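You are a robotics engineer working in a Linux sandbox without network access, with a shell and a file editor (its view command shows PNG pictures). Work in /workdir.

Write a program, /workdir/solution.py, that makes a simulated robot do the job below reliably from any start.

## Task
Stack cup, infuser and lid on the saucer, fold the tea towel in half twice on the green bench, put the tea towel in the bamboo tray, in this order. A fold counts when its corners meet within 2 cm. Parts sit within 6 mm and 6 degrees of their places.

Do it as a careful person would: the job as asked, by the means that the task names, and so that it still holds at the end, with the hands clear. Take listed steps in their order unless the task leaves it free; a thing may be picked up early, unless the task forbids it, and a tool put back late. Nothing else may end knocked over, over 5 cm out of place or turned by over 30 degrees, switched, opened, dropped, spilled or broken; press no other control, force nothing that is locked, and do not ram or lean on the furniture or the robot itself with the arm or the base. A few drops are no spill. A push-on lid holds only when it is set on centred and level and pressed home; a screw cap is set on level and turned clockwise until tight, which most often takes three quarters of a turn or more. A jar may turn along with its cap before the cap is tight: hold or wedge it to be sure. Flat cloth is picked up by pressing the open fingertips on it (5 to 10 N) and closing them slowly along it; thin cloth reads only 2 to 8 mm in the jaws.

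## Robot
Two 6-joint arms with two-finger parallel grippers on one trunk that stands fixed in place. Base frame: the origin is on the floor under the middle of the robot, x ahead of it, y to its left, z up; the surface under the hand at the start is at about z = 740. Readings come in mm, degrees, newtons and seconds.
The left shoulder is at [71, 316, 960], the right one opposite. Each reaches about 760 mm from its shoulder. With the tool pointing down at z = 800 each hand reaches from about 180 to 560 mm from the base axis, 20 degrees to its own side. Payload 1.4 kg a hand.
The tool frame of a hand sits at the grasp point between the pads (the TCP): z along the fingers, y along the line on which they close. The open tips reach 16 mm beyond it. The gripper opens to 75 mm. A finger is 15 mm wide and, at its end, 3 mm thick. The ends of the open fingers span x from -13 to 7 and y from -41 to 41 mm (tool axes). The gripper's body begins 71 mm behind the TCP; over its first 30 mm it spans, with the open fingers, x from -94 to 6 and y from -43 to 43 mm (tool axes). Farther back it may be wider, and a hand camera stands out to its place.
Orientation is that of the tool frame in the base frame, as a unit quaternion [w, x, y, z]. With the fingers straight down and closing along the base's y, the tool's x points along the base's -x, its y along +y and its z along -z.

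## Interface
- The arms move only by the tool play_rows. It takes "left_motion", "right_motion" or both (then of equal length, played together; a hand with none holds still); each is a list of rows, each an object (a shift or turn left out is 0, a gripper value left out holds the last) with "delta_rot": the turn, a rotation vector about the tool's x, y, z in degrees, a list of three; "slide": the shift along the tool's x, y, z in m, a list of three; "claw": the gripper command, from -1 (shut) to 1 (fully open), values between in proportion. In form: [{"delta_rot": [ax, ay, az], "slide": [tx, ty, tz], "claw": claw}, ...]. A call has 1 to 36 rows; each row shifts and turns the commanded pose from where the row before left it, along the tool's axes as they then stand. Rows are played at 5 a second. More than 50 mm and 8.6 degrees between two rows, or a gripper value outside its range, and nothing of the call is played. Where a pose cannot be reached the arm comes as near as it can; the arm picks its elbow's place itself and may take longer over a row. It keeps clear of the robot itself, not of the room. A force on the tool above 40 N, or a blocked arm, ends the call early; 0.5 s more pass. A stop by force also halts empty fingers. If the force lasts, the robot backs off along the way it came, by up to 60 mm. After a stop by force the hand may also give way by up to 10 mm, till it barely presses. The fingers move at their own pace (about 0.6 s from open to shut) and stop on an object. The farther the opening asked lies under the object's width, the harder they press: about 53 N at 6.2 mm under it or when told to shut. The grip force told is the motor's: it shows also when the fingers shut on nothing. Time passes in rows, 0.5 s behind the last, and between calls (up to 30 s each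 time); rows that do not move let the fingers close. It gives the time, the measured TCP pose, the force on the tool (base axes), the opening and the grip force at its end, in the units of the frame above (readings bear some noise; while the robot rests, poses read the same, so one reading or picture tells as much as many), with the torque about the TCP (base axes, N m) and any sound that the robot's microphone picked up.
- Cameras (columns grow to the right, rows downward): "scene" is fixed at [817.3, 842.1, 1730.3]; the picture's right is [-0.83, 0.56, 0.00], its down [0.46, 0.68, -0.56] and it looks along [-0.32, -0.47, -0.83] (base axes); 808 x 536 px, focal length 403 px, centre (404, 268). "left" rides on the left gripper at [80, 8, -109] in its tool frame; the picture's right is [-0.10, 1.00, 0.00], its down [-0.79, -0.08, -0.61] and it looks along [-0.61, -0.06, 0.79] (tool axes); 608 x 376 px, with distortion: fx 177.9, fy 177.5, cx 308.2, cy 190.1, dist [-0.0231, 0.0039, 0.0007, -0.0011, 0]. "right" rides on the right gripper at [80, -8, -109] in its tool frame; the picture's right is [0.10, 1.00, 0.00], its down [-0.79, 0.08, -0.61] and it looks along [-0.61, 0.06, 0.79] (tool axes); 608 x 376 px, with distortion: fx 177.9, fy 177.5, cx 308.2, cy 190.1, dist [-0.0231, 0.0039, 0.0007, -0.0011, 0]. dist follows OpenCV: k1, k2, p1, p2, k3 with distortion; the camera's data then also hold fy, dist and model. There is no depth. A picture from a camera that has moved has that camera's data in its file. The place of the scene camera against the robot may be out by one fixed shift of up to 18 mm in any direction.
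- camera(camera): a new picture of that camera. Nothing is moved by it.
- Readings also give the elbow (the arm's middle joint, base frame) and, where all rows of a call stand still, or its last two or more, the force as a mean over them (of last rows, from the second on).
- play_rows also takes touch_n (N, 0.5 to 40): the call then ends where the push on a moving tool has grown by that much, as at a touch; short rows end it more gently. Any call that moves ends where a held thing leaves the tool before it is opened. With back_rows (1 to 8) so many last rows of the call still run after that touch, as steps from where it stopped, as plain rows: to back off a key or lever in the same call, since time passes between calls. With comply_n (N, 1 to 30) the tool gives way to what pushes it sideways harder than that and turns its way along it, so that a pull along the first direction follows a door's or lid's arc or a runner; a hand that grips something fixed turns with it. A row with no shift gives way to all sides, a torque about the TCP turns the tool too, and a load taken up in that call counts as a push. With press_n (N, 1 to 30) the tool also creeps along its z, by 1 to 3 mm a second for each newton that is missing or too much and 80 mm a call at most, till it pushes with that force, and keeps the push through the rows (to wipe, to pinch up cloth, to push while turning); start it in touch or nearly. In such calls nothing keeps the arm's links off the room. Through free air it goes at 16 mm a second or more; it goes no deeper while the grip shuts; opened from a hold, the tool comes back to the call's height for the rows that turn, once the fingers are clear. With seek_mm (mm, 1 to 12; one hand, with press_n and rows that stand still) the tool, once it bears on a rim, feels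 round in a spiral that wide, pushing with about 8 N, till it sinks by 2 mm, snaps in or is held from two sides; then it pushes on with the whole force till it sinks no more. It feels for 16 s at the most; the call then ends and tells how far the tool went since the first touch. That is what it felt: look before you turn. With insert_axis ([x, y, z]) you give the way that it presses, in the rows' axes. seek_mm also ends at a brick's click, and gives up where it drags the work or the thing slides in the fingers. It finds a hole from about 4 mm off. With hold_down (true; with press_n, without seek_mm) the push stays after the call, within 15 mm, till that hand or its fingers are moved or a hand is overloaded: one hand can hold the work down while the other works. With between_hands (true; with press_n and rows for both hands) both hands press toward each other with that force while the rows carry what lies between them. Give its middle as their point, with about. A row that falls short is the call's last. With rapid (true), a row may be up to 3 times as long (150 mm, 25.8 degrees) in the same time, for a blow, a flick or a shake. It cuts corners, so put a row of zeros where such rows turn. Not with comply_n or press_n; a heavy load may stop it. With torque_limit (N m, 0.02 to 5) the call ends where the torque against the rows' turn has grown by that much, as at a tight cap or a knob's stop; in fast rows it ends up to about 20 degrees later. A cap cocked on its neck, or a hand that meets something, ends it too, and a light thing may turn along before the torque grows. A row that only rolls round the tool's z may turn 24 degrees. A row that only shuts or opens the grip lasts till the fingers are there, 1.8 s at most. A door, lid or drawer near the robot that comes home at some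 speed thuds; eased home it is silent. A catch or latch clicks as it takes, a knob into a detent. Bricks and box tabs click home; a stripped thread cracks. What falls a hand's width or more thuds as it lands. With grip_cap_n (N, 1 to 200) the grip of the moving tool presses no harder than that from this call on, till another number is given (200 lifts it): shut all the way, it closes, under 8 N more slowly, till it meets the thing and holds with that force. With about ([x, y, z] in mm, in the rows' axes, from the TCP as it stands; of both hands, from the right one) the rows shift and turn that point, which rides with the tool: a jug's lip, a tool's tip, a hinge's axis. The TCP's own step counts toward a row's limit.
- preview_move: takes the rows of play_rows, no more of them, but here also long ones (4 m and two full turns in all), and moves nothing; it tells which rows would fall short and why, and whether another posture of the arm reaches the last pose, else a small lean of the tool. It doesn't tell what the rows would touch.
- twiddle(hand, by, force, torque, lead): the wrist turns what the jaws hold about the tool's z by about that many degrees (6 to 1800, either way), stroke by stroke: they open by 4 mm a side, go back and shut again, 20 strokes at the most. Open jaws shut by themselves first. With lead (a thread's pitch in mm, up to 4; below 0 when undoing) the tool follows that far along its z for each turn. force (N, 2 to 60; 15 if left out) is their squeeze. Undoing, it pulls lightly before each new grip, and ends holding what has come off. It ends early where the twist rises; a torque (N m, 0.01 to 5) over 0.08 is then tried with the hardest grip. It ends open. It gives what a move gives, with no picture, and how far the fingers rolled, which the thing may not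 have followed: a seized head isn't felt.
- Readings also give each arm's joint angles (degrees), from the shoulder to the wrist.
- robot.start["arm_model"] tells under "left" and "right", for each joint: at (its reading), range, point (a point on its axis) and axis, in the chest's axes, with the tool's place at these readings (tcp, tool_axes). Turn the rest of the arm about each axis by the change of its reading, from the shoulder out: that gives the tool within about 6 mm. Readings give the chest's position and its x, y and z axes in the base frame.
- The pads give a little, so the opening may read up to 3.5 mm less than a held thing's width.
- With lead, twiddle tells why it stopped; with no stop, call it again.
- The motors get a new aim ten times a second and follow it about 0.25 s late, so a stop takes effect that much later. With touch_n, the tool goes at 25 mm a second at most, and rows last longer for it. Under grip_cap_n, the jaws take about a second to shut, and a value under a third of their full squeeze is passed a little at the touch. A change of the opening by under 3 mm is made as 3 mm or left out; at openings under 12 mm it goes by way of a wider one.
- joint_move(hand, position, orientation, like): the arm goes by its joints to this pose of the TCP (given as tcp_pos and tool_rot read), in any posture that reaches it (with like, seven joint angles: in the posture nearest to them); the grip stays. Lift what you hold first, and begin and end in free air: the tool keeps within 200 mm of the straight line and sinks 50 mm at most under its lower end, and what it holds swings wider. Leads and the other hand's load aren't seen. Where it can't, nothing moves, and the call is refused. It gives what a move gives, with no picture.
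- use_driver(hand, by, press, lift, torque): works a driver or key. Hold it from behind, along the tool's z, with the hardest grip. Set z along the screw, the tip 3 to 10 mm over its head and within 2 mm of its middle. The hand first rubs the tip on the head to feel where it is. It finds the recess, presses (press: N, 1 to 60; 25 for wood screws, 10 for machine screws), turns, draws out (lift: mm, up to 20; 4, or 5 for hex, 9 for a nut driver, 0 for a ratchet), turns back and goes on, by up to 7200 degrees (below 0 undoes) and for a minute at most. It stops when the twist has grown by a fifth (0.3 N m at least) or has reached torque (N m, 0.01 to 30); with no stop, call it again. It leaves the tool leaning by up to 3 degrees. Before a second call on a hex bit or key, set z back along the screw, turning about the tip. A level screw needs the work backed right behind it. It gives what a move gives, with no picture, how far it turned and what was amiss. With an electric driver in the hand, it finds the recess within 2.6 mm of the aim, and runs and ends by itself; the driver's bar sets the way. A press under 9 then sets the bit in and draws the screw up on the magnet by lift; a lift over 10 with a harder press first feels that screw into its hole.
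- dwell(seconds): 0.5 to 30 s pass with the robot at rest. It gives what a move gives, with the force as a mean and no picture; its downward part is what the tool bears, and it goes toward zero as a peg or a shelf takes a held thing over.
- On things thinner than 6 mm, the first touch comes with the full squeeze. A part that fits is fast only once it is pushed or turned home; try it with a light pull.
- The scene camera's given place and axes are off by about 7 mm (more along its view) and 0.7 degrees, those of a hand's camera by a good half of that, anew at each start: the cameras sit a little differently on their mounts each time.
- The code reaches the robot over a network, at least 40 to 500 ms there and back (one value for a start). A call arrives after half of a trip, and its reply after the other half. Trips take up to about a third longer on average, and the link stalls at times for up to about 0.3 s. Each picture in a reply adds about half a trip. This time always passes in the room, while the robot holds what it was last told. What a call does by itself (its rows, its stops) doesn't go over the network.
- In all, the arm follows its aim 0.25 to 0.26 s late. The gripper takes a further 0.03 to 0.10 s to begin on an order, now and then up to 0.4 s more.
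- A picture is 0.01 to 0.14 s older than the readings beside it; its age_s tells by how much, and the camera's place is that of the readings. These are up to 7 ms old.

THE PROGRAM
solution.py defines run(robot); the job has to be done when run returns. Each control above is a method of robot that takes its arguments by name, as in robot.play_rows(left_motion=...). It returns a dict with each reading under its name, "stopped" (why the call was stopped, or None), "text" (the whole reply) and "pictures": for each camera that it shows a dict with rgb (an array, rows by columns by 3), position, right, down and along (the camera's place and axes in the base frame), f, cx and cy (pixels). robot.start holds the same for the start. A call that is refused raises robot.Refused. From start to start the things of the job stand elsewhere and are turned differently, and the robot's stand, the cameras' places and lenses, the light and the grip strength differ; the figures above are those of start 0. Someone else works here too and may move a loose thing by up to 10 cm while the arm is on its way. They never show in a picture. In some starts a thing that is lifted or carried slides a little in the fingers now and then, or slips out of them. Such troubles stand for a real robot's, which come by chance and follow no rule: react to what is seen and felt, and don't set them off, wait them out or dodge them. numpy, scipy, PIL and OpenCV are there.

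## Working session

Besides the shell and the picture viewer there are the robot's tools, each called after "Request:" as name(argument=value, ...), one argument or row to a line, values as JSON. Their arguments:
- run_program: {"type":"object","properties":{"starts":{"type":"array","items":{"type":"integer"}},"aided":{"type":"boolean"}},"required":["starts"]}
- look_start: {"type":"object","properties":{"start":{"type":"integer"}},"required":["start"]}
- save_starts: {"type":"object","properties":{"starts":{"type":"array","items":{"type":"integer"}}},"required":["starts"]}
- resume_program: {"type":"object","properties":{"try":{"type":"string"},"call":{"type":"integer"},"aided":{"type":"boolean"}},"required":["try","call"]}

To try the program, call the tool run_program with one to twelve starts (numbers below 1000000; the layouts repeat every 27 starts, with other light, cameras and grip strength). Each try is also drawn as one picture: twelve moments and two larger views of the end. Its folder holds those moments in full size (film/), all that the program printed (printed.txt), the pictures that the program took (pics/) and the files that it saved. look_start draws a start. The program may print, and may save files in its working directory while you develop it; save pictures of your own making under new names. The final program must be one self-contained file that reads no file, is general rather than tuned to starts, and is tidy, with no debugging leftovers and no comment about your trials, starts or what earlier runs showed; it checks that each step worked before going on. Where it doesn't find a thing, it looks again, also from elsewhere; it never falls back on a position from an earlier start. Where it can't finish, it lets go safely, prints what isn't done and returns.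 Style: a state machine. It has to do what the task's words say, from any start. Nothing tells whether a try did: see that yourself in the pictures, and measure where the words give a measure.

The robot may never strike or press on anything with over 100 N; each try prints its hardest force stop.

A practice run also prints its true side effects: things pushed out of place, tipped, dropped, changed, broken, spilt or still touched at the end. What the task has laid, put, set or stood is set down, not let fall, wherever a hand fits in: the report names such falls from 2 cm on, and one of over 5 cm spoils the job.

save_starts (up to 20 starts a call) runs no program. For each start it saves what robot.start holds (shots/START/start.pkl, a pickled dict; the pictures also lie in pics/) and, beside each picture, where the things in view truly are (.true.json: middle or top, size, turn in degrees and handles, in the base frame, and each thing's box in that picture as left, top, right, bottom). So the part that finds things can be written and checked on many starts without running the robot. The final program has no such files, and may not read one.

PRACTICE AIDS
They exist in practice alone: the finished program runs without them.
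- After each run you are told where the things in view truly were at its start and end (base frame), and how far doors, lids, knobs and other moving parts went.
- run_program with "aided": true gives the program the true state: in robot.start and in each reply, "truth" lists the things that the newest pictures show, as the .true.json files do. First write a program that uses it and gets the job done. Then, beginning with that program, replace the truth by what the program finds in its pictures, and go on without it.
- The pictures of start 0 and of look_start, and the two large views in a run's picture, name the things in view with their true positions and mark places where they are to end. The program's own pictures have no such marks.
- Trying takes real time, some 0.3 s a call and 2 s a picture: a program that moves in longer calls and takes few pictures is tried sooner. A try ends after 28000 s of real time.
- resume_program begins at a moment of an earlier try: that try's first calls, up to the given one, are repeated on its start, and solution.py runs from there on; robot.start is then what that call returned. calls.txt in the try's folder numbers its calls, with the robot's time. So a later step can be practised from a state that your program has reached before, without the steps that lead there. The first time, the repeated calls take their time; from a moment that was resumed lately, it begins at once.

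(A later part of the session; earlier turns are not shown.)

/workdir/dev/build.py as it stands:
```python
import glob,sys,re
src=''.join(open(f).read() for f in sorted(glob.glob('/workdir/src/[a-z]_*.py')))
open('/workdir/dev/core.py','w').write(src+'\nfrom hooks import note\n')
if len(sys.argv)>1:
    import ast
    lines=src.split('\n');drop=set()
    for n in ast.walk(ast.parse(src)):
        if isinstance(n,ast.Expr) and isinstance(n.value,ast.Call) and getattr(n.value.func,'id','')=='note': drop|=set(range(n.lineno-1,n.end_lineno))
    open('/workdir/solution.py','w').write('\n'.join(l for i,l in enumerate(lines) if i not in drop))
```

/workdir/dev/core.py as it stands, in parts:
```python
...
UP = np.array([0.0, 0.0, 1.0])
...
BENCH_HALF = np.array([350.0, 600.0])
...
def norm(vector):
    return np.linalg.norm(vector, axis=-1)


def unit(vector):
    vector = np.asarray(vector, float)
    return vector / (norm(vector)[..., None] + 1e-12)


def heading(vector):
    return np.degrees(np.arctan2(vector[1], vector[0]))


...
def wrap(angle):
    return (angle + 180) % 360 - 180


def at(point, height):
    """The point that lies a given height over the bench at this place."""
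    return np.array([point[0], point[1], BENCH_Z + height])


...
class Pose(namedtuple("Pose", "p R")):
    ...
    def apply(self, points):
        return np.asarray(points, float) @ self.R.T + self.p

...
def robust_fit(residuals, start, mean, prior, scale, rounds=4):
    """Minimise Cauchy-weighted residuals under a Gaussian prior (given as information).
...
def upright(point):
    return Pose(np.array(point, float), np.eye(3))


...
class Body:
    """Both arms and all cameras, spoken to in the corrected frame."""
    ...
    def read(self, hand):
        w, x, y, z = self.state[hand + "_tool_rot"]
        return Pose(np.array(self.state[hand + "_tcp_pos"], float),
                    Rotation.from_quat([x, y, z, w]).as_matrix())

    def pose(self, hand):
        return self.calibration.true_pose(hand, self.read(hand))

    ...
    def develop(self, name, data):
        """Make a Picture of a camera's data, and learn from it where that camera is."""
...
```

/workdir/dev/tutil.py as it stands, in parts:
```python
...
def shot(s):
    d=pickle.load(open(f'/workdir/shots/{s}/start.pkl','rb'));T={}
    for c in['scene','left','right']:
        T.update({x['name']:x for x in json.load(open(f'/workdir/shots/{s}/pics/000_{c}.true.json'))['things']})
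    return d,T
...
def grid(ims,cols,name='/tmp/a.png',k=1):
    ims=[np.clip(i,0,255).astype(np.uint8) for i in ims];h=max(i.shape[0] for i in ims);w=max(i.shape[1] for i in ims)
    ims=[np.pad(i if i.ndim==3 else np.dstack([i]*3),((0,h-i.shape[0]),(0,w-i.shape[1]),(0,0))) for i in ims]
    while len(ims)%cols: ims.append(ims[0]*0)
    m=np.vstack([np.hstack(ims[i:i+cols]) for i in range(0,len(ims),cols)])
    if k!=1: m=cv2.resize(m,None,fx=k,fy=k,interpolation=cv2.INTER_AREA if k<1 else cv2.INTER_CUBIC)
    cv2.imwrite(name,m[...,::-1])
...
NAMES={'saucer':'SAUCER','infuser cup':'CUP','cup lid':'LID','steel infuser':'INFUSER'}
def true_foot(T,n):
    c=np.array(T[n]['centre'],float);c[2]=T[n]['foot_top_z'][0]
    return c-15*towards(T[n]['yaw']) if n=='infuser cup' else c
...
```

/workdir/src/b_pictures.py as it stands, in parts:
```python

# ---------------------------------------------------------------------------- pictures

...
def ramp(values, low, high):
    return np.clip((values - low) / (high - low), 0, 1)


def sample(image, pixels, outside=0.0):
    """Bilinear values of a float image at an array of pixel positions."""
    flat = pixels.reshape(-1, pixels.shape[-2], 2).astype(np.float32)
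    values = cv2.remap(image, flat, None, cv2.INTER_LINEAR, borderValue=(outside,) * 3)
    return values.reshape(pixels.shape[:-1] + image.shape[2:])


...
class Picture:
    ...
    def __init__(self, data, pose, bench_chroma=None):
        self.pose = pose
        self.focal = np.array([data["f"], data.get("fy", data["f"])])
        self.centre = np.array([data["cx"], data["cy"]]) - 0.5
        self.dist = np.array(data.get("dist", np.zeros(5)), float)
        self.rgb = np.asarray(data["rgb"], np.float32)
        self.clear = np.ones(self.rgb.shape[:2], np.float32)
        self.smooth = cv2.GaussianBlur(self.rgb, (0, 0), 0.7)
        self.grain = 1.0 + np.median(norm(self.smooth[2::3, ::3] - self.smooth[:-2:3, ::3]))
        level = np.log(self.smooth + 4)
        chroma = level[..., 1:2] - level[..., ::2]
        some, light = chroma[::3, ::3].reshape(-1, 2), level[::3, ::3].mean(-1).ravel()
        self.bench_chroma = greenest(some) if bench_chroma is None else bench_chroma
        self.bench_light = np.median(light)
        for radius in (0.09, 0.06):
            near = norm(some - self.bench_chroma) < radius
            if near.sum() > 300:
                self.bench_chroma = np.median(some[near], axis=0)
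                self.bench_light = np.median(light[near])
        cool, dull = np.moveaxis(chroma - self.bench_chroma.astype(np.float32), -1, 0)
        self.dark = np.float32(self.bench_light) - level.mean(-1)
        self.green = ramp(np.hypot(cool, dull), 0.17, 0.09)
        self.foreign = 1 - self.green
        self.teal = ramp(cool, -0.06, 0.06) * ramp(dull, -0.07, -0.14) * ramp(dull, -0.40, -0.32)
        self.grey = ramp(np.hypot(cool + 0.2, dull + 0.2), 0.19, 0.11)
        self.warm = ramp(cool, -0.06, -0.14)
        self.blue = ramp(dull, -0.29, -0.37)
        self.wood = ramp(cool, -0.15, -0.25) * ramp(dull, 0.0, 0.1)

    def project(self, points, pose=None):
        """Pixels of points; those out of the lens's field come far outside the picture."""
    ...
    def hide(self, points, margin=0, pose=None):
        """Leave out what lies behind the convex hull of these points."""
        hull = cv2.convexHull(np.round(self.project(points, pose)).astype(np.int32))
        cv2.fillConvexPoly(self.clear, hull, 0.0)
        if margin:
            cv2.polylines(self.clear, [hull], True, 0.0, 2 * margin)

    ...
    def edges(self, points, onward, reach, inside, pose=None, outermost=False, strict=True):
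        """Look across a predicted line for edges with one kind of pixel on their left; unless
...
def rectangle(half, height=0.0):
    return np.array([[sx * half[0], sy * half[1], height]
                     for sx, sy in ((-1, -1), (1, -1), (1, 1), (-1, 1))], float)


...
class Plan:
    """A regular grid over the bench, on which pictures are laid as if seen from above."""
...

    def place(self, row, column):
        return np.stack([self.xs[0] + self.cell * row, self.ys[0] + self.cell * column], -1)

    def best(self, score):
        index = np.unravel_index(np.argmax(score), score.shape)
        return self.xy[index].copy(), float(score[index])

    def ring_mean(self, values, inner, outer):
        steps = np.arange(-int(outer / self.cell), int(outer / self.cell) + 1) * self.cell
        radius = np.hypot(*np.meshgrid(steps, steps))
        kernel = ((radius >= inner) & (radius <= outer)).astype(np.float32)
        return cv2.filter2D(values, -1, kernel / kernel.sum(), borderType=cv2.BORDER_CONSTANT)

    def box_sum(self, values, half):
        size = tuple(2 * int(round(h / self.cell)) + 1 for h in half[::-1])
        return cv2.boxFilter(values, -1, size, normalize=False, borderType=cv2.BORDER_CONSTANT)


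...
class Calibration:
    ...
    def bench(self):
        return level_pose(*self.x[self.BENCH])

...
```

```bash
cd /workdir
cat dev/xp.py; sed -n 1,204p dev/xq.py | awk 'NR<=20 || /def pinch3/,0' | head -150
```

```text
import sys;sys.path.insert(0,'/workdir/dev')
from core import *
from rec import Rec
import os,time
np.set_printoptions(precision=1,suppress=True,linewidth=200)
START=int(os.getcwd().split('start')[-1].split('_')[0]) if 'start' in os.getcwd() else -1
def ok(h,p,m=3):
    q,o=inverse(h,p);return o<-2 and (q>JOINT_LOW+m).all() and (q<JOINT_HIGH-m).all()
def tiltfor(h,p,yaw,lo=0,lean=0):
    for t in range(lo,66,2):
        if ok(h,Pose(p,pointing_down(yaw,t,lean))): return t
def tip(p,R,h=0): return Pose(at(p,h)-16*R[:,2],R)
class X:
    def __init__(s,robot):
        s.r=Rec(robot);s.b=Body(s.r);s.r.body=s.b
    def towel(s,tag,*cams):
        r=s.r;r.tag=tag;s.b.look('scene');t=r.things().get('tea towel')
        for h in cams:
            s.b.look(h);t=t or r.things().get('tea towel')
        if not t: print(tag,'no truth');return
        C=np.array(t['own_corners']);print(f'[{len(r.log)}]',tag,C.astype(int).tolist(),t['top_z'],t['lies_open'],'d01,32,03,12',np.array([norm(C[i]-C[j]) for i,j in((0,1),(3,2),(0,3),(1,2))]));return C
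    def views(s,c):
        for x,z,tl,yw in((300,950,5,0),(420,930,15,-30)):
            s.b.move({h:[Pose(np.array([x,c[1]+230*SIDE[h],z]),pointing_down(yw*SIDE[h],tl))] for h in HANDS})
            for h in HANDS: s.b.look(h)
    def pinch(s,G,W,force=7,rows=8,look=True,above=60):
        b,r=s.b,s.r;H=list(G)
        up=lambda d:{h:G[h].shifted(d*UP) for h in H}
        b.move({h:[up(above)[h]] for h in H},opening=W);r.tag='above'
        for h in H: b.look(h)
        b.move({h:[up(10)[h]] for h in H},speed=100);b.settle(up(10),1.0);r.show('low',*H)
        ax={'insert_axis':(-UP@G[H[0]].R).tolist()}
        b.move({h:[up(3)[h]] for h in H},speed=40)
        b.play({h:[{}]*7 for h in H},press_n=force,**ax);r.show('press',*H);r.tag='press'
        if look:
            for h in H: b.look(h)
        for k in range(5):
            st=b.grip(H,0,max(2,int(rows*b.opening(H[0])/W)),press_n=force,**ax);r.show('pinch',*H)
            if not st: break
        r.tag='pinch'
        if look:
            for h in H: b.look(h)
def variant():
    import fcntl
    with open('/workdir/dev/queue.txt','r+') as f:
        fcntl.flock(f,fcntl.LOCK_EX);L=f.read().split('\n');f.seek(0);f.truncate();f.write('\n'.join(L[1:]))
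    print('VARIANT',L[0]);return eval(L[0])
def resumed(robot,run):
    import pickle
    p=[p for p in pickle.load(open(f'/workdir/runs/{run}/data.pkl','rb'))['pics'] if 'x' in p][-1]
    x=X.__new__(X);x.r=Rec(robot);b=x.b=x.r.body=Body.__new__(Body);b.robot=x.r;b.state=robot.start;b.chroma=p['chroma']
    b.calibration=Calibration([0,0]);b.calibration.x=p['x'];b.calibration.P=p['P'];return x
def fit(h,p,yaw,z,lo=0,lean=0):
    for t in range(lo,66,2):
        q=tip(p,pointing_down(yaw,t,lean),z)
        if ok(h,q,5): return q
    raise Exception('reach')
def swung(h,p,R,z,axis=None):
    if axis is None: axis=np.cross(unit((np.array(p[:2])-SHOULDER[h][:2]).tolist()+[0]),UP)
    for s in range(0,66,2):
        q=tip(p,turn(s*axis)@R,z)
        if ok(h,q,5): return q
    raise Exception('reach')
def arc(run,top,low,n=7):
    a=np.linspace(0,np.arccos(low/top),n+1)[1:];return list(zip(run*np.sin(a)/np.sin(a[-1]),top*np.cos(a)))
def squeeze(b,H,goal,step,**k):
    for _ in range(5):
        w={h:b.opening(h) for h in H};n=max(2,int(max(abs(v-goal) for v in w.values())/step))
        st=b.play({h:[{'claw':claw(o),'delta_rot':[0,0,.02*(-1)**i]} for i,o in enumerate(np.linspace(w[h],goal,n+1)[1:])]+[{}]*2 for h in H},**k)
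        if not st: break
def pinch2(x,G,W=75,F=7,step=3.75,above=60):
    b,r=x.b,x.r;H=list(G);up=lambda d:{h:G[h].shifted(d*UP) for h in H}
    b.move({h:[up(above)[h],up(12)[h]] for h in H},opening=W);b.settle(up(10),1.0);b.move({h:[up(4)[h]] for h in H},speed=40)
    ax={'insert_axis':(-UP@G[H[0]].R).tolist()}
    b.play({h:[{}]*6 for h in H},press_n=F,**ax);p0={h:b.pose(h).p for h in H};M=[r.last[h+'_moment'] for h in H]
    squeeze(b,H,0,step,press_n=F,**ax)
    print('pinch off',[(p0[h]-G[h].p).round(1).tolist() for h in H],'drift',[(b.pose(h).p-p0[h]).round(1).tolist() for h in H],'M',M,'w',[b.opening(h) for h in H],'g',[r.last[h+'_grasp_force'] for h in H])
def laypath(hang,low=12,drag=25):
    """(run,height) for tips; hang = cloth below the tips"""
    return [(0,hang+28),(95,hang-12),(95+.35*hang,.68*hang),(95+.62*hang,.33*hang),(95+.8*hang,low+4),(95+.8*hang+drag,low)]
def gaps(C): return max(norm(a-b) for a in C for b in C).round(1)
def fold1(x,W=60,F=6,inset=40,x0=None):
    b,r=x.b,x.r
    C=x.towel('start');c=C.mean(0);x.views(c)
    bench=b.calibration.bench.p;edge=bench[0]-350;wall=bench[1]-258
    ex=unit(C[1]+C[2]-C[0]-C[3]);ex[2]=0;ey=np.cross(UP,ex);yaw=heading(ex)
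    pts={'right':(C[0]+C[1])/2+inset*ey,'left':(C[2]+C[3])/2-inset*ey}
    pinch2(x,{h:tip(pts[h],pointing_down(yaw-90*SIDE[h],0)) for h in HANDS},W=W,F=F);C=x.towel('pinched',*HANDS)
    print('leaves',[((C[i]-b.pose(h).p)@ex).round(1) for i,h in enumerate(['right','right','left','left'])])
    half=norm(pts['left']-pts['right'])/2;hang=156-W/2
    x0=x0 or max(edge+60,285);cy=wall+228+22
    P=lambda cx,y,z,yw,l=0:{h:swung(h,np.array([cx,y,0])+SIDE[h]*half*rot_z(yw)[:,1],rot_z(yw)@rot_y(l)@pointing_down(-90*SIDE[h],0),z) for h in HANDS}
    def go(L,**k):
        Q=[P(*a) for a in L];st=b.move({h:[q[h] for q in Q] for h in HANDS},**k)
        if st: print(st)
    e=x0+hang
    go([(c[0],c[1],60,yaw),(c[0]*.7+.3*(e-220),c[1],hang,yaw/2),(e-220,cy,hang+42,0)],speed=120);x.towel('top',*HANDS)
    go([(e-130,cy,hang-2,0),(e-75,cy,.72*hang,0),(e-40,cy,.38*hang,0),(e-18,cy,18,0),(e,cy,10,0)],speed=120)
    squeeze(b,HANDS,45,12)
    b.move({h:[b.pose(h).shifted(40*UP+np.array([15,0,0])),b.pose(h).shifted(130*UP)] for h in HANDS},speed=150)
    return x.towel('strip',*HANDS)
def fold2(x,C,u=35,tl=10,F=5,H=195,run=265,dx=0):
    b,r=x.b,x.r;h='right';wall=b.calibration.bench.p[1]-258
    A=(C[0]+C[1])/2;B=(C[2]+C[3])/2;ey=unit(B-A);ey[2]=0;ex=np.cross(ey,UP);yaw=heading(ex)
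    m=(A+B)/2+u*ex;R=pointing_down(yaw,tl)
    b.move({'left':[Pose(np.array([400,m[1]+330,930.]),pointing_down(-70,35))],'right':[swung(h,m,R,100)]})
    pinch2(x,{h:tip(m,R)},F=F);C=x.towel('pinched2',*HANDS);print('leaves',(C-b.pose(h).p)@ey)
    v0=max(0,wall+65+run-m[1])
    P=lambda v,z,l=0,k=1:swung(h,m+v*ey+k*dx*ex,turn(l*ex)@R,z)
    b.move({h:[P(0,70,k=0),P(v0*.4,140,k=.5),P(v0,H)]},speed=100);b.settle({h:P(v0,H)},3);r.show('top',h);print('dir',b.pose(h).R[:,2]*57);x.towel('top2',*HANDS)
    k=run/265
    b.move({h:[P(v0-55*k,H-3),P(v0-120*k,.9*H),P(v0-178*k,.68*H,5)]},speed=100);x.towel('laying2',*HANDS)
    b.move({h:[P(v0-222*k,.38*H,12),P(v0-245*k,.15*H,20),P(v0-255*k,12,20),P(v0-run,10,20)]},speed=100);r.show('down',h)
    squeeze(b,[h],45,10);end=b.pose(h)
    b.move({h:[end.shifted(45*UP-10*ey),end.shifted(120*UP+60*ey)]},speed=150)
    C=x.towel('fold2',*HANDS);print('GAP',gaps(C));return C
from xp import *
def I(a): return np.round(np.asarray(a)).astype(int).tolist()
def corners(x,tag,*cams):
    r=x.r;r.tag=tag;x.b.look('scene');t=r.things().get('tea towel')
    for h in cams:
        x.b.look(h);t=t or r.things().get('tea towel')
    x.t=t
    for k in range(len(r.pics)-1,-1,-1):
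        g=r.pics[k].get('truth');g=g and {a['name']:a for a in (g['things'] if isinstance(g,dict) else g)}.get('green bench')
        if g: break
    return x.b.calibration.bench.apply(np.array(t['own_corners'])-g['top'])
def pinch3(x,G,W,F,step,above=60):
    b,r=x.b,x.r;H=list(G);up=lambda d:{h:G[h].shifted(d*UP) for h in H}
    b.move({h:[up(above)[h],up(12)[h]] for h in H},opening=W);b.settle(up(10),1.0);b.move({h:[up(4)[h]] for h in H},speed=40)
    ax={'insert_axis':(-UP@G[H[0]].R).tolist()}
    b.play({h:[{}]*6 for h in H},press_n=F,**ax)
    squeeze(b,H,0,step,press_n=F,**ax)
    return [b.opening(h) for h in H]
def f1(x,W=48,F=7,step=10,inset=40):
    b,r=x.b,x.r
    x.views(corners(x,'start').mean(0));C=C0=corners(x,'start');c=C.mean(0)
    bench=b.calibration.bench.p;edge=bench[0]-350;wall=bench[1]-258
    ex=unit(C[1]+C[2]-C[0]-C[3]);ex[2]=0;ey=np.cross(UP,ex);yaw=heading(ex)
    pts={'right':(C[0]+C[1])/2+inset*ey,'left':(C[2]+C[3])/2-inset*ey}
    w=pinch3(x,{h:tip(pts[h],pointing_down(yaw-90*SIDE[h],0)) for h in HANDS},W,F,step);C=corners(x,'pinched')
    s=f"F1 w{w} moved{I((C-C0)@ex)}"
    half=norm(pts['left']-pts['right'])/2;hang=138
    x0=max(edge+60,285);cy=wall+228+40
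    P=lambda cx,y,z,yw,l=0:{h:swung(h,np.array([cx,y,0])+SIDE[h]*half*rot_z(yw)[:,1],rot_z(yw)@rot_y(l)@pointing_down(-90*SIDE[h],0),z) for h in HANDS}
    def go(L,**k):
        Q=[P(*a) for a in L];st=b.move({h:[q[h] for q in Q] for h in HANDS},**k)
        if st: print(st)
    e=x0+hang
    go([(c[0],c[1],60,yaw),(c[0]*.7+.3*(e-220),c[1],hang,yaw/2),(e-220,cy,hang+42,0)],speed=120);C=corners(x,'top');s+=f" hangz{I(C[:,2]-740)}"
    go([(e-130,cy,hang-2,0),(e-75,cy,.72*hang,0),(e-40,cy,.38*hang,0),(e-18,cy,18,0),(e,cy,10,0)],speed=120)
    squeeze(b,HANDS,45,12)
    b.move({h:[b.pose(h).shifted(40*UP+np.array([15,0,0])),b.pose(h).shifted(130*UP)] for h in HANDS},speed=150)
    C=corners(x,'strip',*HANDS);print(f'[{len(r.log)}]',s,'-> top-bottom',I(C[0]-C[1]),I(C[3]-C[2]),x.t['top_z']);return C
def f2(x,C,W=75,step=3.75,u=35,tl=10,F=5,H=195,run=265,dx=0):
    b,r=x.b,x.r;h='right';wall=b.calibration.bench.p[1]-258;C0=C
    A=(C[0]+C[1])/2;B=(C[2]+C[3])/2;ey=unit(B-A);ey[2]=0;ex=np.cross(ey,UP);yaw=heading(ex)
    m=(A+B)/2+u*ex;R=pointing_down(yaw,tl)
    b.move({'left':[Pose(np.array([400,m[1]+330,930.]),pointing_down(-70,35))],'right':[swung(h,m,R,100)]})
    w=pinch3(x,{h:tip(m,R)},W,F,step);C=corners(x,'pinched2',h);s=f"F2 w{w} moved{I((C-C0)@ey)}"
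    v0=max(0,wall+65+run-m[1])
    P=lambda v,z,l=0,k=1:swung(h,m+v*ey+k*dx*ex,turn(l*ex)@R,z)
    b.move({h:[P(0,70,k=0)]},speed=100);C=corners(x,'part2');s+=f" at70{I((C-b.pose(h).p)@ey)}"
    b.move({h:[P(v0*.4,140,k=.5),P(v0,H)]},speed=100);b.settle({h:P(v0,H)},3);C=corners(x,'top2','left')
    k=run/265
    b.move({h:[P(v0-55*k,H-3),P(v0-120*k,.9*H),P(v0-178*k,.68*H,5),P(v0-222*k,.38*H,12),P(v0-245*k,.15*H,20),P(v0-255*k,12,20),P(v0-run,10,20)]},speed=100)
    squeeze(b,[h],45,10);end=b.pose(h)
    b.move({h:[end.shifted(45*UP-10*ey),end.shifted(120*UP+60*ey)]},speed=150)
    C=corners(x,'fold2',*HANDS);print(f'[{len(r.log)}]',s,'->',I((C-C.mean(0))[:,:2]),'GAP',gaps(C),x.t['top_z']);return C,ex,ey
def bite(x,h,inner,out,R,W,F=7):
    b=x.b;G=tip(inner+W/2*out,R)
    b.move({h:[G.shifted(70*UP),G.shifted(18*UP)]},opening=W);b.settle({h:G.shifted(16*UP)},1.0);b.move({h:[G.shifted(8*UP)]},speed=40)
    ax={'insert_axis':(-UP@R).tolist()}
    b.play({h:[{}]*6},press_n=F,**ax)
    for _ in range(5):
        w=b.opening(h);n=max(2,int(w/5));d=(-out*w/2/n)@R/1000
        st=b.play({h:[{'claw':claw(o),'slide':d.tolist(),'delta_rot':[0,0,.02*(-1)**i]} for i,o in enumerate(np.linspace(w,0,n+1)[1:])]+[{}]*2},press_n=F,**ax)
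        if not st: break
    return b.opening(h)
def carry(x,C,ex,ey,u=65,a=32,lean=0,H=250):
    b,r=x.b,x.r;h='right';tray=b.calibration.bench.p+[-150,-370,0];c=C.mean(0);e=(C-c)@ey
    R=turn(lean*ex)@pointing_down(heading(ex),0);p=c+u*ex+(e.min()-a)*ey;W=min(75,e.max()-e.min()+a+12)
    R=swung(h,p+W/2*ey,R,0,ey*-1).R
    w=bite(x,h,p,ey,R,W);C=corners(x,'bite',*HANDS);s=f"CARRY w{w} gap{gaps(C)}"
    P=lambda q,z,yw=0:swung(h,q,rot_z(yw)@R,z)
    b.move({h:[P(p-10*ey,60),P(p-60*ey,150),P(p-150*ey,H)]},speed=120);C=corners(x,'hang','left');s+=f" hang{gaps(C)}"
    T=lambda v:np.array([tray[0]-144+v,tray[1]+u-78,0]);yw=-90-heading(ex)
    b.move({h:[P((p-150*ey+T(30))/2,H,yw/2),P(T(20),H,yw)]},speed=120);C=corners(x,'over')
    b.move({h:[P(T(30),205,yw),P(T(90),180,yw),P(T(160),130,yw),P(T(205),70,yw),P(T(222),30,yw),P(T(230),18,yw)]},speed=100);C=corners(x,'laid',h)
    squeeze(b,[h],36,8);end=b.pose(h)
    b.move({h:[end.shifted(-50*end.R[:,2]),end.shifted(150*UP+np.array([-80,0,0]))]},speed=120)
    C=corners(x,'end',h);print(f'[{len(r.log)}]',s,'->',I((C-C.mean(0))[:,:2]),'GAP',gaps(C),x.t['top_z'],x.t['lies_open'],'outline',I((np.array(x.t['corners'])-tray)[:,:2]))

def zfold(x,C,u=72,a=35,tl=25,H=400,lead=25,top=200,low=16,over=0,s0=20):
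    b,r=x.b,x.r;h='right'
    A=(C[0]+C[1])/2;B=(C[2]+C[3])/2;ey=unit(B-A);ey[2]=0;ex=np.cross(ey,UP);yaw=heading(ex)
    p=A+u*ex+a*ey;R=pointing_down(yaw,tl);L=norm(B-A)-a
    b.move({'left':[Pose(np.array([480,B[1]+130,930.]),pointing_down(-100,30))],'right':[swung(h,p,R,100)]})
    w=bite(x,h,p,-ey,R,a+10);C=corners(x,'bite',h);s=f"Z w{w} bite{I((C[:2]-b.pose(h).p)@ey)}"
    def P(v,z,l=0):
        for k in range(0,70,2):
            for dt in (0,5,10,15):
                q=tip(p+v*ey,turn((l+k)*ex)@pointing_down(yaw,tl+dt),z)
                if ok(h,q,5): return q
        raise Exception(('reach',v,z))
    b.move({h:[P(0,40),P(s0*.3,150),P(s0*.6,280),P(s0,H)]},speed=120);C=corners(x,'hang','left');s+=f" hang{I(C[2:]-at(p,0))}"
    f=s0+L-H+10
    b.move({h:[P(f+lead+30,H-8),P(f+lead+(L-310),310),P(f+lead+(L-top),top)]},speed=120);C=corners(x,'half','left');s+=f" half{I(C[2:]-at(p,0))}"
    foot=(C[2]+C[3])/2;v=(foot-p)@ey+a-over;dx=((foot-p)@ex+u)*ex;c=(foot-p)@ey+(L+a)/2;rad=c-v
    Q=lambda ang,k,z=0:P(c-k*rad*np.cos(np.radians(ang)),z+k*rad*np.sin(np.radians(ang))).shifted(dx*(1-ang/90))
    b.move({h:[Q(75,.97),Q(55,.95),Q(35,.95),Q(18,.96),Q(0,.97,low+8),Q(0,1,low)]},speed=100);C=corners(x,'down',h,'left');s+=f" down{I((C-C.mean(0))[:,:2])}"
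    squeeze(b,[h],40,8);end=b.pose(h)
    b.move({h:[end.shifted(-50*end.R[:,2]),end.shifted(130*UP)]},speed=120)
    C=corners(x,'fold2',*HANDS);print(f'[{len(r.log)}]',s,'->',I((C-C.mean(0))[:,:2]),'GAP',gaps(C),x.t['top_z']);return C,ex,ey
def reach(h,p,R,z,ax,m=5):
    best=None
    across=np.cross(ax,UP)
    for l in sorted(range(-60,61,5),key=abs):
        for t in sorted(range(-30,31,5),key=abs):
            c=abs(l)*.4+abs(t)+1e-3*(l*l+t*t)
            if best and c>=best[0]: break
            q=tip(p,turn(l*ax)@turn(t*across)@R,z)
            if ok(h,q,m): best=(c,q,l,t);break
    if not best: raise Exception(('reach',h,p,z))
    LOG.append((h[0],best[2],best[3]));return best[1]
LOG=[]
def g1(x,W=48,F=7,step=10,inset=35,tn=25,tf=32,d=-1,apart=15):
    b,r=x.b,x.r
    x.views(corners(x,'start').mean(0));C=C0=corners(x,'start');c=C.mean(0)
    bench=b.calibration.bench.p;edge=bench[0]-350;wall=bench[1]-258
    ex=unit(C[1]+C[2]-C[0]-C[3]);ex[2]=0;ey=np.cross(UP,ex);yaw=heading(ex)
    far,near=('left','right') if c[1]>-20 else ('right','left')
    pts={near:(C[0]+C[3])/2+inset*ex,far:(C[1]+C[2])/2-inset*ex};tl={near:tn,far:tf};sg={near:-1,far:1}
    G={h:tip(pts[h],pointing_down(yaw,tl[h])) for h in HANDS};print('far',far,[ok(h,G[h]) for h in HANDS])
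    b.move({h:[reach(h,pts[h]+SIDE[h]*60*ey,G[h].R,120,ex)] for h in HANDS})
    w=pinch3(x,G,W,F,step);C=corners(x,'pinched')
    s=f"G1 w{w} moved{I((C-C0)@ey)}"
    half=norm(pts['left']-pts['right'])/2+2;hang=210
    cx=max(edge+15,285)+inset+half
    P=lambda cx,y,z,yw:{h:reach(h,np.array([cx,y,0])+sg[h]*half*towards(yw),pointing_down(yw,tl[h],apart*SIDE[h]),z,towards(yw)) for h in HANDS}
    def go(L,**k):
        Q=[P(*a) for a in L];st=b.move({h:[q[h] for q in Q] for h in HANDS},**k)
        if st or 'reach' in r.last['text']: print(st,[l for l in r.last['text'].split('\n') if 'reach' in l])
    e=np.clip(-20,wall+150,wall+290)+d*114
    go([(c[0],c[1],60,yaw),((c[0]+cx)/2,c[1],hang-20,yaw/2),(cx,e-d*(hang+82),hang+42,0)],speed=120);C=corners(x,'top');s+=f" hangz{I(C[:,2]-740)}"
    go([(cx,e-d*(hang-8),hang-2,0),(cx,e-d*.54*hang,.72*hang,0),(cx,e-d*.26*hang,.38*hang,0),(cx,e-d*18,18,0),(cx,e,10,0)],speed=120)
    squeeze(b,HANDS,45,12)
    b.move({h:[b.pose(h).shifted(40*UP+np.array([0,d*15,0])),reach(h,b.pose(h).p+[0,SIDE[h]*60,0],pointing_down(0,tl[h]),130,ex)] for h in HANDS},speed=150)
    C=corners(x,'half',*HANDS);print(f'[{len(r.log)}]',s,'->',I(C[0]-C[3]),I(C[1]-C[2]),x.t['top_z'],I(C[:,:2]));print([l for l in LOG if l[2]]);return C
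def g2(x,C,Ws=48,Wo=48,F=7,step=10,ins=25,ino=35,tl=22,first=0,d=1,hang=136,lean=0,low=10,e=None):
    b,r=x.b,x.r;C0=C
    bench=b.calibration.bench.p;edge=bench[0]-350
    A=(C[0]+C[3])/2;B=(C[1]+C[2])/2;ex=unit(B-A);ex[2]=0;ey=np.cross(UP,ex);yaw=heading(ex);m=(A+B)/2
    sp,op,sg='right','left',-1
    pts={op:m+sg*ino*ey,sp:m+sg*(222-ins)*ey}
    G={h:tip(pts[h],pointing_down(yaw-90*SIDE[h],tl)) for h in HANDS}
    b.move({h:[G[h].shifted(120*UP+SIDE[h]*50*ey),G[h].shifted(50*UP)] for h in HANDS})
    if first:
        w=pinch3(x,{sp:G[sp]},Ws,F,step,30)
        b.move({sp:[G[sp].shifted(first*UP)]},speed=60);corners(x,'first',op)
        w+=pinch3(x,{op:G[op]},Wo,F,step,30)
    else: w=pinch3(x,G,Ws,F,step,30)
    C=corners(x,'pinched2',*HANDS);s=f"G2 w{w} moved{I((C-C0)@ex)}"
    half=norm(pts['left']-pts['right'])/2+1;c=(pts['left']+pts['right'])/2
    P=lambda cx,z,l=0,yw=0:{h:reach(h,np.array([cx,c[1],0])+SIDE[h]*half*rot_z(yw)[:,1],rot_y(d*l)@pointing_down(yw-90*SIDE[h],tl),z,rot_z(yw)[:,1]) for h in HANDS}
    def go(L,**k):
```

```bash
cd /workdir; sed -n 150,204p dev/xq.py; cat /tmp/v4.py; for r in 033 038; do cat runs/${r}_start10*/printed.txt | head -20; done; python3 - <<'E'
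import pickle,glob
for run in sorted(glob.glob('/workdir/runs/0[23][0-9]_*')):
    try: d=pickle.load(open(run+'/data.pkl','rb'))
    except Exception as e: continue
    print(run[14:],len(d['pics']),sorted({p['tag'] for p in d['pics']}))
E
```

```text
    def go(L,**k):
        Q=[P(*a) for a in L];st=b.move({h:[q[h] for q in Q] for h in HANDS},**k)
        if st or 'reach' in r.last['text']: print(st,[l for l in r.last['text'].split('\n') if 'reach' in l])
    e=e or max(edge+40,290)+hang
    go([(c[0],60,0,yaw),(c[0]*.7+.3*(e-d*220),hang,0,yaw/2),(e-d*220,hang+42)],speed=120);C=corners(x,'top2',*HANDS);s+=f" hangz{I(C[:,2]-740)}"
    go([(e-d*130,hang-2,.3*lean),(e-d*75,.72*hang,.6*lean),(e-d*40,.38*hang,.9*lean),(e-d*18,20,lean),(e,low,lean)],speed=120);C=corners(x,'down2');s+=f" down {gaps(C)}"
    squeeze(b,HANDS,30 if lean<25 else 14,12);print([b.pose(h).p+16*b.pose(h).R[:,2] for h in HANDS])
    b.move({h:[b.pose(h).shifted(-40*b.pose(h).R[:,2]+np.array([d*8,0,0])),reach(h,c+SIDE[h]*150*ey,pointing_down(-90*SIDE[h],tl),130,ey)] for h in HANDS},speed=150)
    C=corners(x,'fold2',*HANDS);print(f'[{len(r.log)}]',s,'->',I((C-C.mean(0))[:,:2]),'GAP',gaps(C),x.t['top_z']);return C
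def carry2(x,C,side=-1,u=78,a=35,lean=8,H=250,F=7,run=(20,25,70,150,195,212,220)):
    b,r=x.b,x.r;h='right';tray=b.calibration.bench.p+[-150,-370,0];c=C.mean(0);c[2]=740
    ex,ey=np.eye(3)[:2];out=side*ey
    edge=c+u*ex+(0 if side>0 else -218)*ey;p=edge-a*out;W=a+14
    R=rot_x(-side*lean)@pointing_down(0,0)
    for t in range(0,40,5):
        R=rot_x(-side*lean)@pointing_down(0,t)
        if ok(h,tip(p+W/2*out,R,40),5): break
    b.move({'left':[Pose(np.array([400,c[1]+230,930.]),pointing_down(-90,30))],'right':[reach(h,p,R,110,ex)]})
    w=bite(x,h,p,out,R,W,F);C=corners(x,'bite',*HANDS);s=f"CARRY t{t} w{w} gap{gaps(C)} {I((C-b.pose(h).p)@ey)}"
    P=lambda q,z,yw=0:reach(h,q,rot_z(yw)@R,z,towards(yw))
    b.move({h:[P(p,60),P(p-40*out,150),P(p-100*out,H)]},speed=120);C=corners(x,'hang','left');s+=f" hang{gaps(C)}"
    T=lambda v:np.array([tray[0]+side*(v-144),tray[1]+u-78,0]);yw=-90
    b.move({h:[P((p-100*out+T(30))/2,H,yw/2),P(T(run[0]),H,yw)]},speed=120);C=corners(x,'over');s+=f" z{I(C[:,2]-740)}"
    b.move({h:[P(T(v),z,yw) for v,z in zip(run[1:],(205,180,125,65,30,17))]},speed=100);C=corners(x,'laid',h);s+=f" laid{gaps(C)}"
    squeeze(b,[h],36,8);end=b.pose(h)
    b.move({h:[end.shifted(-50*end.R[:,2]),end.shifted(150*UP-side*80*ex)]},speed=120)
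    C=corners(x,'end',h);print(f'[{len(r.log)}]',s,'->',I((C-C.mean(0))[:,:2]),'GAP',gaps(C),x.t['top_z'],x.t['lies_open'],'outline',I((b.calibration.bench.apply(np.array(x.t['corners'])-[595,0,740])-tray)[:,:2]))
def rows_of(poses,widths):
    return [{'slide':((q.p-p.p)@p.R/1000).tolist(),'delta_rot':(turn_of(p.R.T@q.R)+[0,0,.02*(-1)**i]).tolist(),'claw':claw(w)} for i,(p,q,w) in enumerate(zip(poses,poses[1:],widths))]
def bite2(x,h,inner,out,R0,W,F=7,hh=7,lmax=20,step=4):
    b=x.b;ax=np.cross(out,UP)*-1
    def pose(w):
        l=min(lmax,np.degrees(np.arctan2(hh,w+3)));T=turn(l*ax);R=T@R0
        return Pose(at(inner,hh)+w/2*(T@out)-16*R[:,2],R)
    G=pose(W);assert (pose(W).R[:,2]@out)<0.01 or True
    b.move({h:[G.shifted(60*UP),G.shifted(14*UP)]},opening=W);b.settle({h:G.shifted(12*UP)},1.0);b.move({h:[G.shifted(4*UP)]},speed=40)
    b.play({h:[{}]*6},press_n=F,insert_axis=(-UP@G.R).tolist());print('pressed',b.pose(h).p-G.p,x.r.last[h+'_moment']);corners(x,'press',h)
    for _ in range(5):
        w=b.opening(h);ws=np.linspace(w,0,max(2,int(w/step))+1)
        st=b.play({h:rows_of([pose(max(v,6)) for v in ws],ws[1:])+[{}]*2},press_n=F,insert_axis=(-UP@b.pose(h).R).tolist())
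        if not st: break
    return b.opening(h)
def carry3(x,C,a=48,hh=7,lmax=20,H=285,F=7,dg=-55):
    b,r=x.b,x.r;h='right';tray=b.calibration.bench.p+[-150,-370,0];c=C.mean(0);c[2]=740
    out=-towards(dg);p=c-a*out;W=a+16;R=pointing_down(dg+90,0)
    b.move({'left':[Pose(np.array([420,c[1]+200,900.]),pointing_down(-110,30))],'right':[reach(h,p,R,110,towards(dg+90))]})
    w=bite2(x,h,p,out,R,W,F,hh,lmax);C=corners(x,'bite',*HANDS);s=f"CARRY w{w} gap{gaps(C)} {I(C-b.pose(h).p)}"
    P=lambda q,z,yw=0:reach(h,q,rot_z(yw)@R,z,towards(dg+90+yw))
    b.move({h:[P(p,60),P(p-50*out,160),P(p-130*out,H)]},speed=120);C=corners(x,'hang','left');s+=f" hang{gaps(C)}"
    yw=-90;fw=rot_z(yw)@out;T=lambda v:tray+(136-a+v)*fw
    b.move({h:[P((p-130*out+T(-240))/2,H,yw/2),P(T(-255),H,yw)]},speed=120);C=corners(x,'over')
    b.move({h:[P(T(v),z,yw) for v,z in ((-245,245),(-190,220),(-100,160),(-35,85),(-8,35),(0,18))]},speed=100);C=corners(x,'laid',h);s+=f" laid{gaps(C)}"
    squeeze(b,[h],40,8);end=b.pose(h)
    b.move({h:[end.shifted(-50*end.R[:,2]),end.shifted(150*UP-80*fw)]},speed=120)
    C=corners(x,'end',h);print(f'[{len(r.log)}]',s,'->',I((C-C.mean(0))[:,:2]),'GAP',gaps(C),x.t['top_z'],x.t['lies_open'],'outline',I((b.calibration.bench.apply(np.array(x.t['corners'])-[595,0,740])-tray)[:,:2]))
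# v4 RUNS items cols : small crops; item = cam:tag
import sys;sys.path.insert(0,'/workdir/dev')
from tutil import *
ims=[]
for run in sys.argv[1].split(','):
    import glob
    run=glob.glob(f'/workdir/runs/{run}*')[0]
    d=pickle.load(open(f'{run}/data.pkl','rb'))
    for item in sys.argv[2].split(','):
        cam,tag=item.split(':')
        L=[p for p in d['pics'] if p['cam'][0]==cam and p['tag']==tag]
        if not L: ims.append(np.zeros((260,330,3)));continue
        p=L[-1];im=np.array(p['rgb']).astype(np.uint8)
        if cam=='s':
            t=tr(p['truth']).get('tea towel') if p['truth'] else None;c=Picture(p,campose(p)).project(np.array([t['centre']]))[0].astype(int) if t else np.array([400,268])
            im=np.pad(im,((100,100),(100,100),(0,0)))[c[1]+35:c[1]+165,c[0]+18:c[0]+183];im=cv2.resize(im,(330,260),interpolation=cv2.INTER_CUBIC)
        else: im=np.ascontiguousarray(im[::-1,::-1][116:376,139:469])
        cv2.putText(im,f"{run.split('/')[-1][:3]} {cam} {tag}",(5,14),0,.5,(255,255,0),1);ims.append(im)
grid(ims,int(sys.argv[3]) if len(sys.argv)>3 else len(sys.argv[2].split(',')))
VARIANT dict(lean=20)
[array([423.2,  40.8, 750.8]), array([ 422.7, -127.5,  752. ])]
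[23] G2 w[4.2, 4.6] moved[21, -19, -18, 22] hangz[37, 29, 30, 30] down 10.0 -> [[2, 2], [-3, -5], [5, 1], [-3, 2]] GAP 10.0 760.0
VARIANT dict()
pressed [1.4 0.6 1.3] [0.21, 0.11, -0.02]
[26] CARRY w3.6 gap33.7 [[4, 4, -8], [0, -3, -16], [9, 4, -17], [-14, -5, 6]] hang33.1 laid35.6 -> [[4, 0], [-3, 1], [3, -8], [-4, 6]] GAP 17.6 767.0 0.25 outline [[-109, -82], [118, -75], [106, 73], [-106, 73]]
020_start0 19 ['down', 'fold2', 'laying', 'open', 'pinched', 'press', 'start', 'top']
021_start0 14 ['down', 'fold2', 'open', 'pinched', 'start', 'top']
022_start0 14 ['down', 'fold2', 'open', 'pinched', 'start', 'top']
023_start0 13 ['down', 'fold2', 'laying', 'pinched', 'start', 'top']
024_start0 13 ['down', 'fold2', 'laying', 'pinched', 'start', 'top']
025_start0 26 ['fold2', 'laying2', 'pinched', 'pinched2', 'start', 'strip', 'top', 'top2']
025_start12 26 ['fold2', 'laying2', 'pinched', 'pinched2', 'start', 'strip', 'top', 'top2']
026_start0 28 ['bite', 'end', 'fold2', 'hang', 'laid', 'over', 'part2', 'pinched', 'pinched2', 'start', 'strip', 'top', 'top2']
026_start10 28 ['bite', 'end', 'fold2', 'hang', 'laid', 'over', 'part2', 'pinched', 'pinched2', 'start', 'strip', 'top', 'top2']
026_start12 28 ['bite', 'end', 'fold2', 'hang', 'laid', 'over', 'part2', 'pinched', 'pinched2', 'start', 'strip', 'top', 'top2']
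026_start5 28 ['bite', 'end', 'fold2', 'hang', 'laid', 'over', 'part2', 'pinched', 'pinched2', 'start', 'strip', 'top', 'top2']
027_start0 13 ['bite', 'down', 'fold2', 'half', 'hang', 'start']
028_start0 11 ['half', 'pinched', 'start', 'top']
028_start10 11 ['half', 'pinched', 'start', 'top']
029_start0 11 ['half', 'pinched', 'start', 'top']
029_start10 11 ['half', 'pinched', 'start', 'top']
030_start10 11 ['down2', 'fold2', 'pinched2', 'start', 'top2']
031_start10 13 ['down2', 'first', 'fold2', 'pinched2', 'start', 'top2']
032_start10 24 ['pinched2', 'start', 'undone']
033_start10 11 ['down2', 'fold2', 'pinched2', 'start', 'top2']
034_start10 11 ['down2', 'fold2', 'pinched2', 'start', 'top2']
035_start10 11 ['bite', 'end', 'hang', 'laid', 'over', 'start']
036_start10 11 ['bite', 'end', 'hang', 'laid', 'over', 'start']
037_start10 20 ['p12052', 'p3535', 'p6035', 'p6052', 'start', 'undone']
038_start10 13 ['bite', 'end', 'hang', 'laid', 'over', 'press', 'start']
039_start22 9 ['a', 'b', 'c']
```

```bash
cd /workdir; python3 /tmp/v4.py 029_start10 s:top,s:half,l:half,r:half 4; cp /tmp/a.png /tmp/b1.png; python3 /tmp/v4.py 033_start10 s:top2,s:fold2,l:fold2,r:fold2 4; cp /tmp/a.png /tmp/b2.png; python3 /tmp/v4.py 038_start10 r:press,l:bite,r:bite,l:hang,s:over,r:laid,r:end,s:end 4; python3 -c "
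import cv2,numpy as np
cv2.imwrite('/tmp/a.png',np.vstack([cv2.imread(f) for f in('/tmp/b1.png','/tmp/b2.png','/tmp/a.png')]))"
```

```text
(no output)
```

View /tmp/a.png

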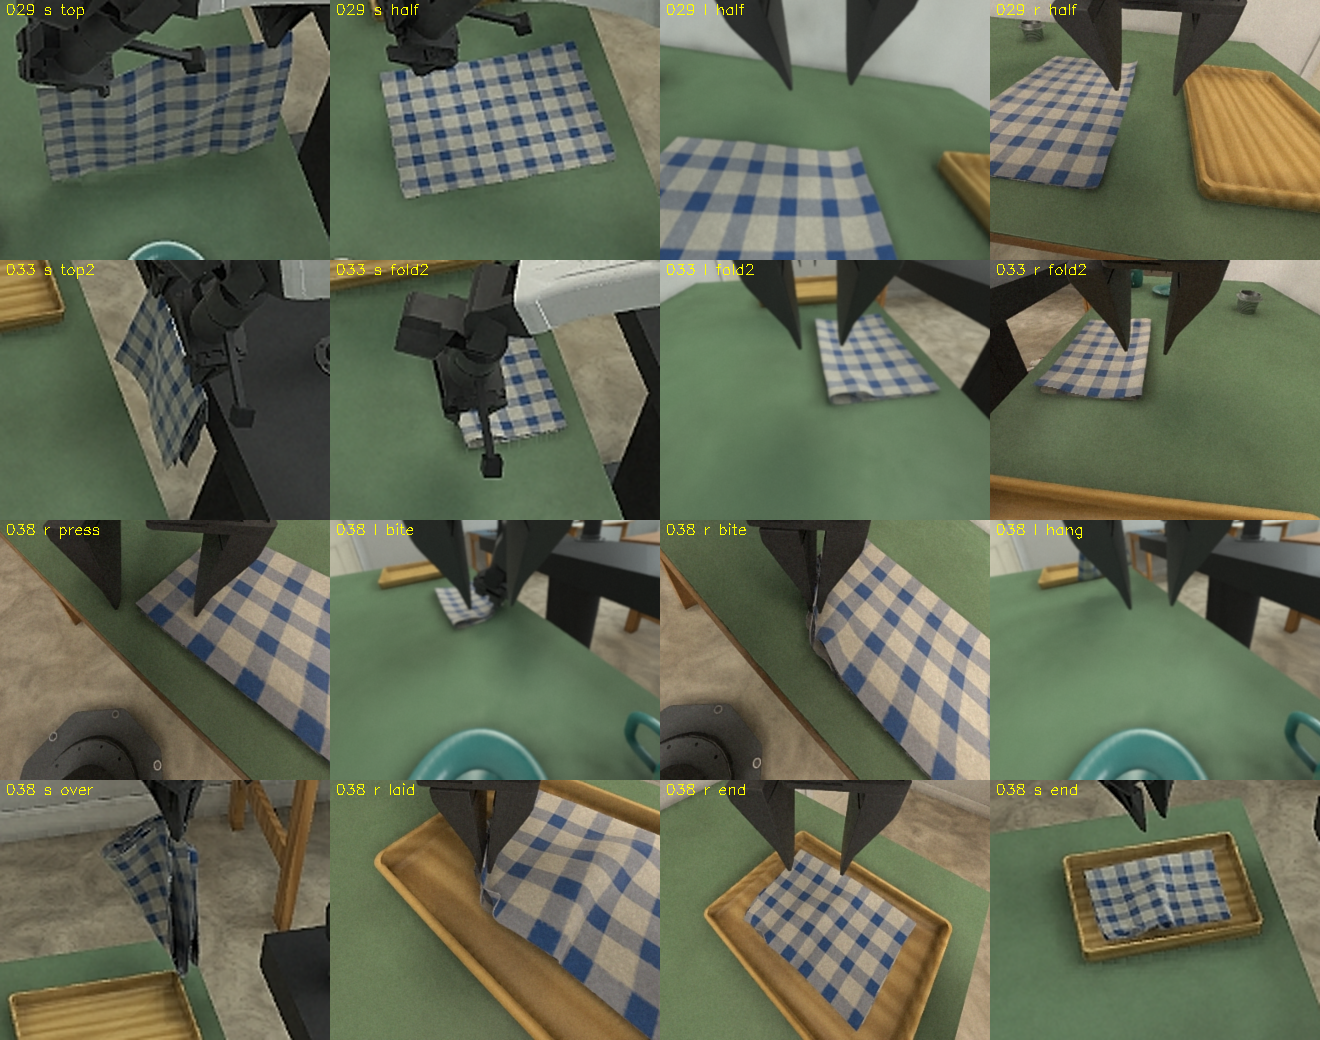

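```bash
cd /workdir; cat > src/d_outlines.py <<'E'


# ---------------------------------------------------------------------------- the towel and the tray

class Outline:
    """A flat thing with four corners: near right, far right, far left, near left."""

    def __init__(self, corners):
        self.corners = corners
        self.middle = corners.mean(0)
        self.depths = norm(corners[[1, 2]] - corners[[0, 3]])
        self.widths = norm(corners[[3, 2]] - corners[[0, 1]])
        self.ahead = unit(np.cross(corners[2] + corners[3] - corners[0] - corners[1], UP)
                          + corners[1] + corners[2] - corners[0] - corners[3])
        self.yaw = heading(self.ahead)

    @classmethod
    def find(cls, pictures, bench, colour, thickness, mark=None):
        """The largest patch of a colour on the bench, if need be near pixels of a second one."""
        plan = Plan(bench.p, BENCH_HALF - 4, 4.0)
        patch = plan.mean(pictures, colour, thickness / 2) > 0.5
        if mark:
            marks = cv2.blur(plan.mean(pictures, mark, thickness / 2), (13, 13))
            patch &= marks > 0.12
        patch = cv2.morphologyEx(patch.astype(np.uint8), cv2.MORPH_CLOSE, np.ones((3, 3)))
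        patch = cv2.morphologyEx(patch, cv2.MORPH_OPEN, np.ones((7, 7)))
        _, labels, stats, _ = cv2.connectedComponentsWithStats(patch)
        areas = stats[1:, cv2.CC_STAT_AREA] * plan.cell ** 2
        if not (areas > 8000).any():
            return None
        box = cv2.boxPoints(cv2.minAreaRect(
            plan.xy[labels == 1 + np.argmax(areas)].astype(np.float32)))
        order = np.argsort([wrap(heading(corner - box.mean(0))) for corner in box])
        corners = np.array([at(corner, 0) for corner in box[order]])
        turns = [cls(np.roll(corners, k, axis=0)) for k in range(4)]
        return min(turns, key=lambda turned: abs(turned.yaw)).fit(pictures, colour, thickness, 12)

    def fit(self, pictures, colour, thickness, spread):
        """The outline, with corners that may be off by about so much, refined on its edges."""
        steps = np.linspace(0.08, 0.92, 22)[:, None, None]
        shares = ((1 - steps) * np.eye(4) + steps * np.roll(np.eye(4), 1, axis=1)).reshape(-1, 4)
        sides = np.tile(np.roll(self.corners, -1, axis=0) - self.corners, (len(steps), 1))

        def moved(shifts):
            return self.corners + np.c_[shifts.reshape(4, 2), np.zeros(4)]

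        def rim(picture, shifts):
            points = shares @ moved(shifts)
            averted = np.cross(sides, picture.pose.p - points)[:, 2] > 0
            return points + thickness * averted[:, None] * UP

        def residuals(shifts):
            return np.concatenate([
                ((picture.project(rim(picture, shifts)[rows]) - pixels) * normal).sum(1)
                for picture, (rows, pixels, normal) in zip(pictures, found)])

        shifts = np.zeros(8)
        for reach, scale in ((8, 3.0), (5, 1.5), (3, 1.0)):
            found = [picture.edges(rim(picture, shifts), rim(picture, shifts) + unit(sides), reach,
                                   getattr(picture, colour)) for picture in pictures]
            if sum(len(edges[0]) for edges in found) < 15:
                break
            shifts = robust_fit(residuals, shifts, 0, np.eye(8) / spread ** 2, scale)[0]
        return Outline(moved(shifts))

    def point(self, ahead, left):
        """The point so far ahead of and to the left of the middle, by shares of the half sides."""
        weights = np.prod(1 + rectangle([ahead, left])[:, :2], axis=1) / 4
        return weights @ self.corners
E
python3 - <<'E'
s=open('/workdir/src/b_pictures.py').read()
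a=s.index('    def place(self, row');b=s.index('    def best(')
s=s[:a]+'''    def mean(self, pictures, colour, height):
        """How much of a colour the pictures that see a place show there."""
        hits, seen = 0.0, 1e-3
        for picture in pictures:
            pixels = self.pixels(picture, height)
            clear = sample(picture.clear, pixels)
            hits, seen = hits + clear * sample(getattr(picture, colour), pixels), seen + clear
        return hits / seen

'''+s[b:]
a=s.index('    def ring_mean(');b=s.index('    def box_sum(')
s=s[:a]+s[b:]
s=s.replace('''        self.wood = ramp(cool, -0.15, -0.25) * ramp(dull, 0.0, 0.1)
''','''        self.wood = ramp(cool, -0.15, -0.25) * ramp(dull, 0.0, 0.1)
        self.cloth = self.foreign * (1 - self.wood) * np.maximum(self.blue, ramp(dull, -0.02, -0.08))
''')
open('/workdir/src/b_pictures.py','w').write(s)
E
python3 dev/build.py; cat > /tmp/tw.py <<'E'
import sys;sys.path.insert(0,'/workdir/dev')
from tutil import *
ims=[];E=[];F=[]
for s in range(40):
    d,T=shot(s)
    class R: start=d
    b=Body(R);pics=[b.develop(n,d['pictures'][n]) for n in('scene','left','right')];B=b.calibration.bench;top=np.array(T['green bench']['top'])
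    for n in NAMES: getattr(sys.modules['core'],NAMES[n]).hide(pics,upright(B.apply(true_foot(T,n)-top)))
    o=Outline.find(pics,B,'cloth',1,'blue');t=Outline.find(pics,B,'wood',30)
    C=B.apply(np.array(T['tea towel']['own_corners'])-top);tc=B.apply([-150,-370,0])
    e=(o.corners-C)[:,:2] if o else np.full((4,2),999);f=np.r_[(t.middle-tc)[:2],t.yaw,t.depths.mean(),t.widths.mean()] if t else np.full(5,999);E.append(e);F.append(f)
    if abs(e).max()>9 or abs(f[:2]).max()>8:
        print(s,e.round().tolist(),f);pl=Plan(B.p,BENCH_HALF-4,4.);ims.append(np.dstack([pl.mean(pics,'wood',15),pl.mean(pics,'cloth',0),pl.mean(pics,'blue',0)])*255)
E=np.array(E);F=np.array(F);print(np.median(E,0).ravel(),np.median(abs(E),0).ravel(),np.median(F,0),F.std(0))
if ims: grid(ims[:12],4,k=1.2)
E
python3 /tmp/tw.py
```

```text
15 [[-4.0, 11.0], [-6.0, 11.0], [0.0, 4.0], [3.0, 5.0]] [-10.04   5.56   0.55 308.06 229.13]
26 [[3.0, -2.0], [-1.0, -0.0], [-2.0, -0.0], [2.0, -0.0]] [ 33.51  -0.01  -0.23 228.64 222.51]
28 [[-6.0, 4.0], [-6.0, 5.0], [-13.0, 0.0], [-7.0, 1.0]] [ -5.72   1.13   0.9  296.61 226.65]
[ 0.1  -3.53 -1.12 -0.54 -2.13 -0.15  3.81  0.27] [0.66 3.79 1.13 1.6  2.13 0.55 3.89 0.71] [ -0.12  -1.32  -0.05 298.11 220.33] [ 5.64  1.81  0.44 11.03  1.99]
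```

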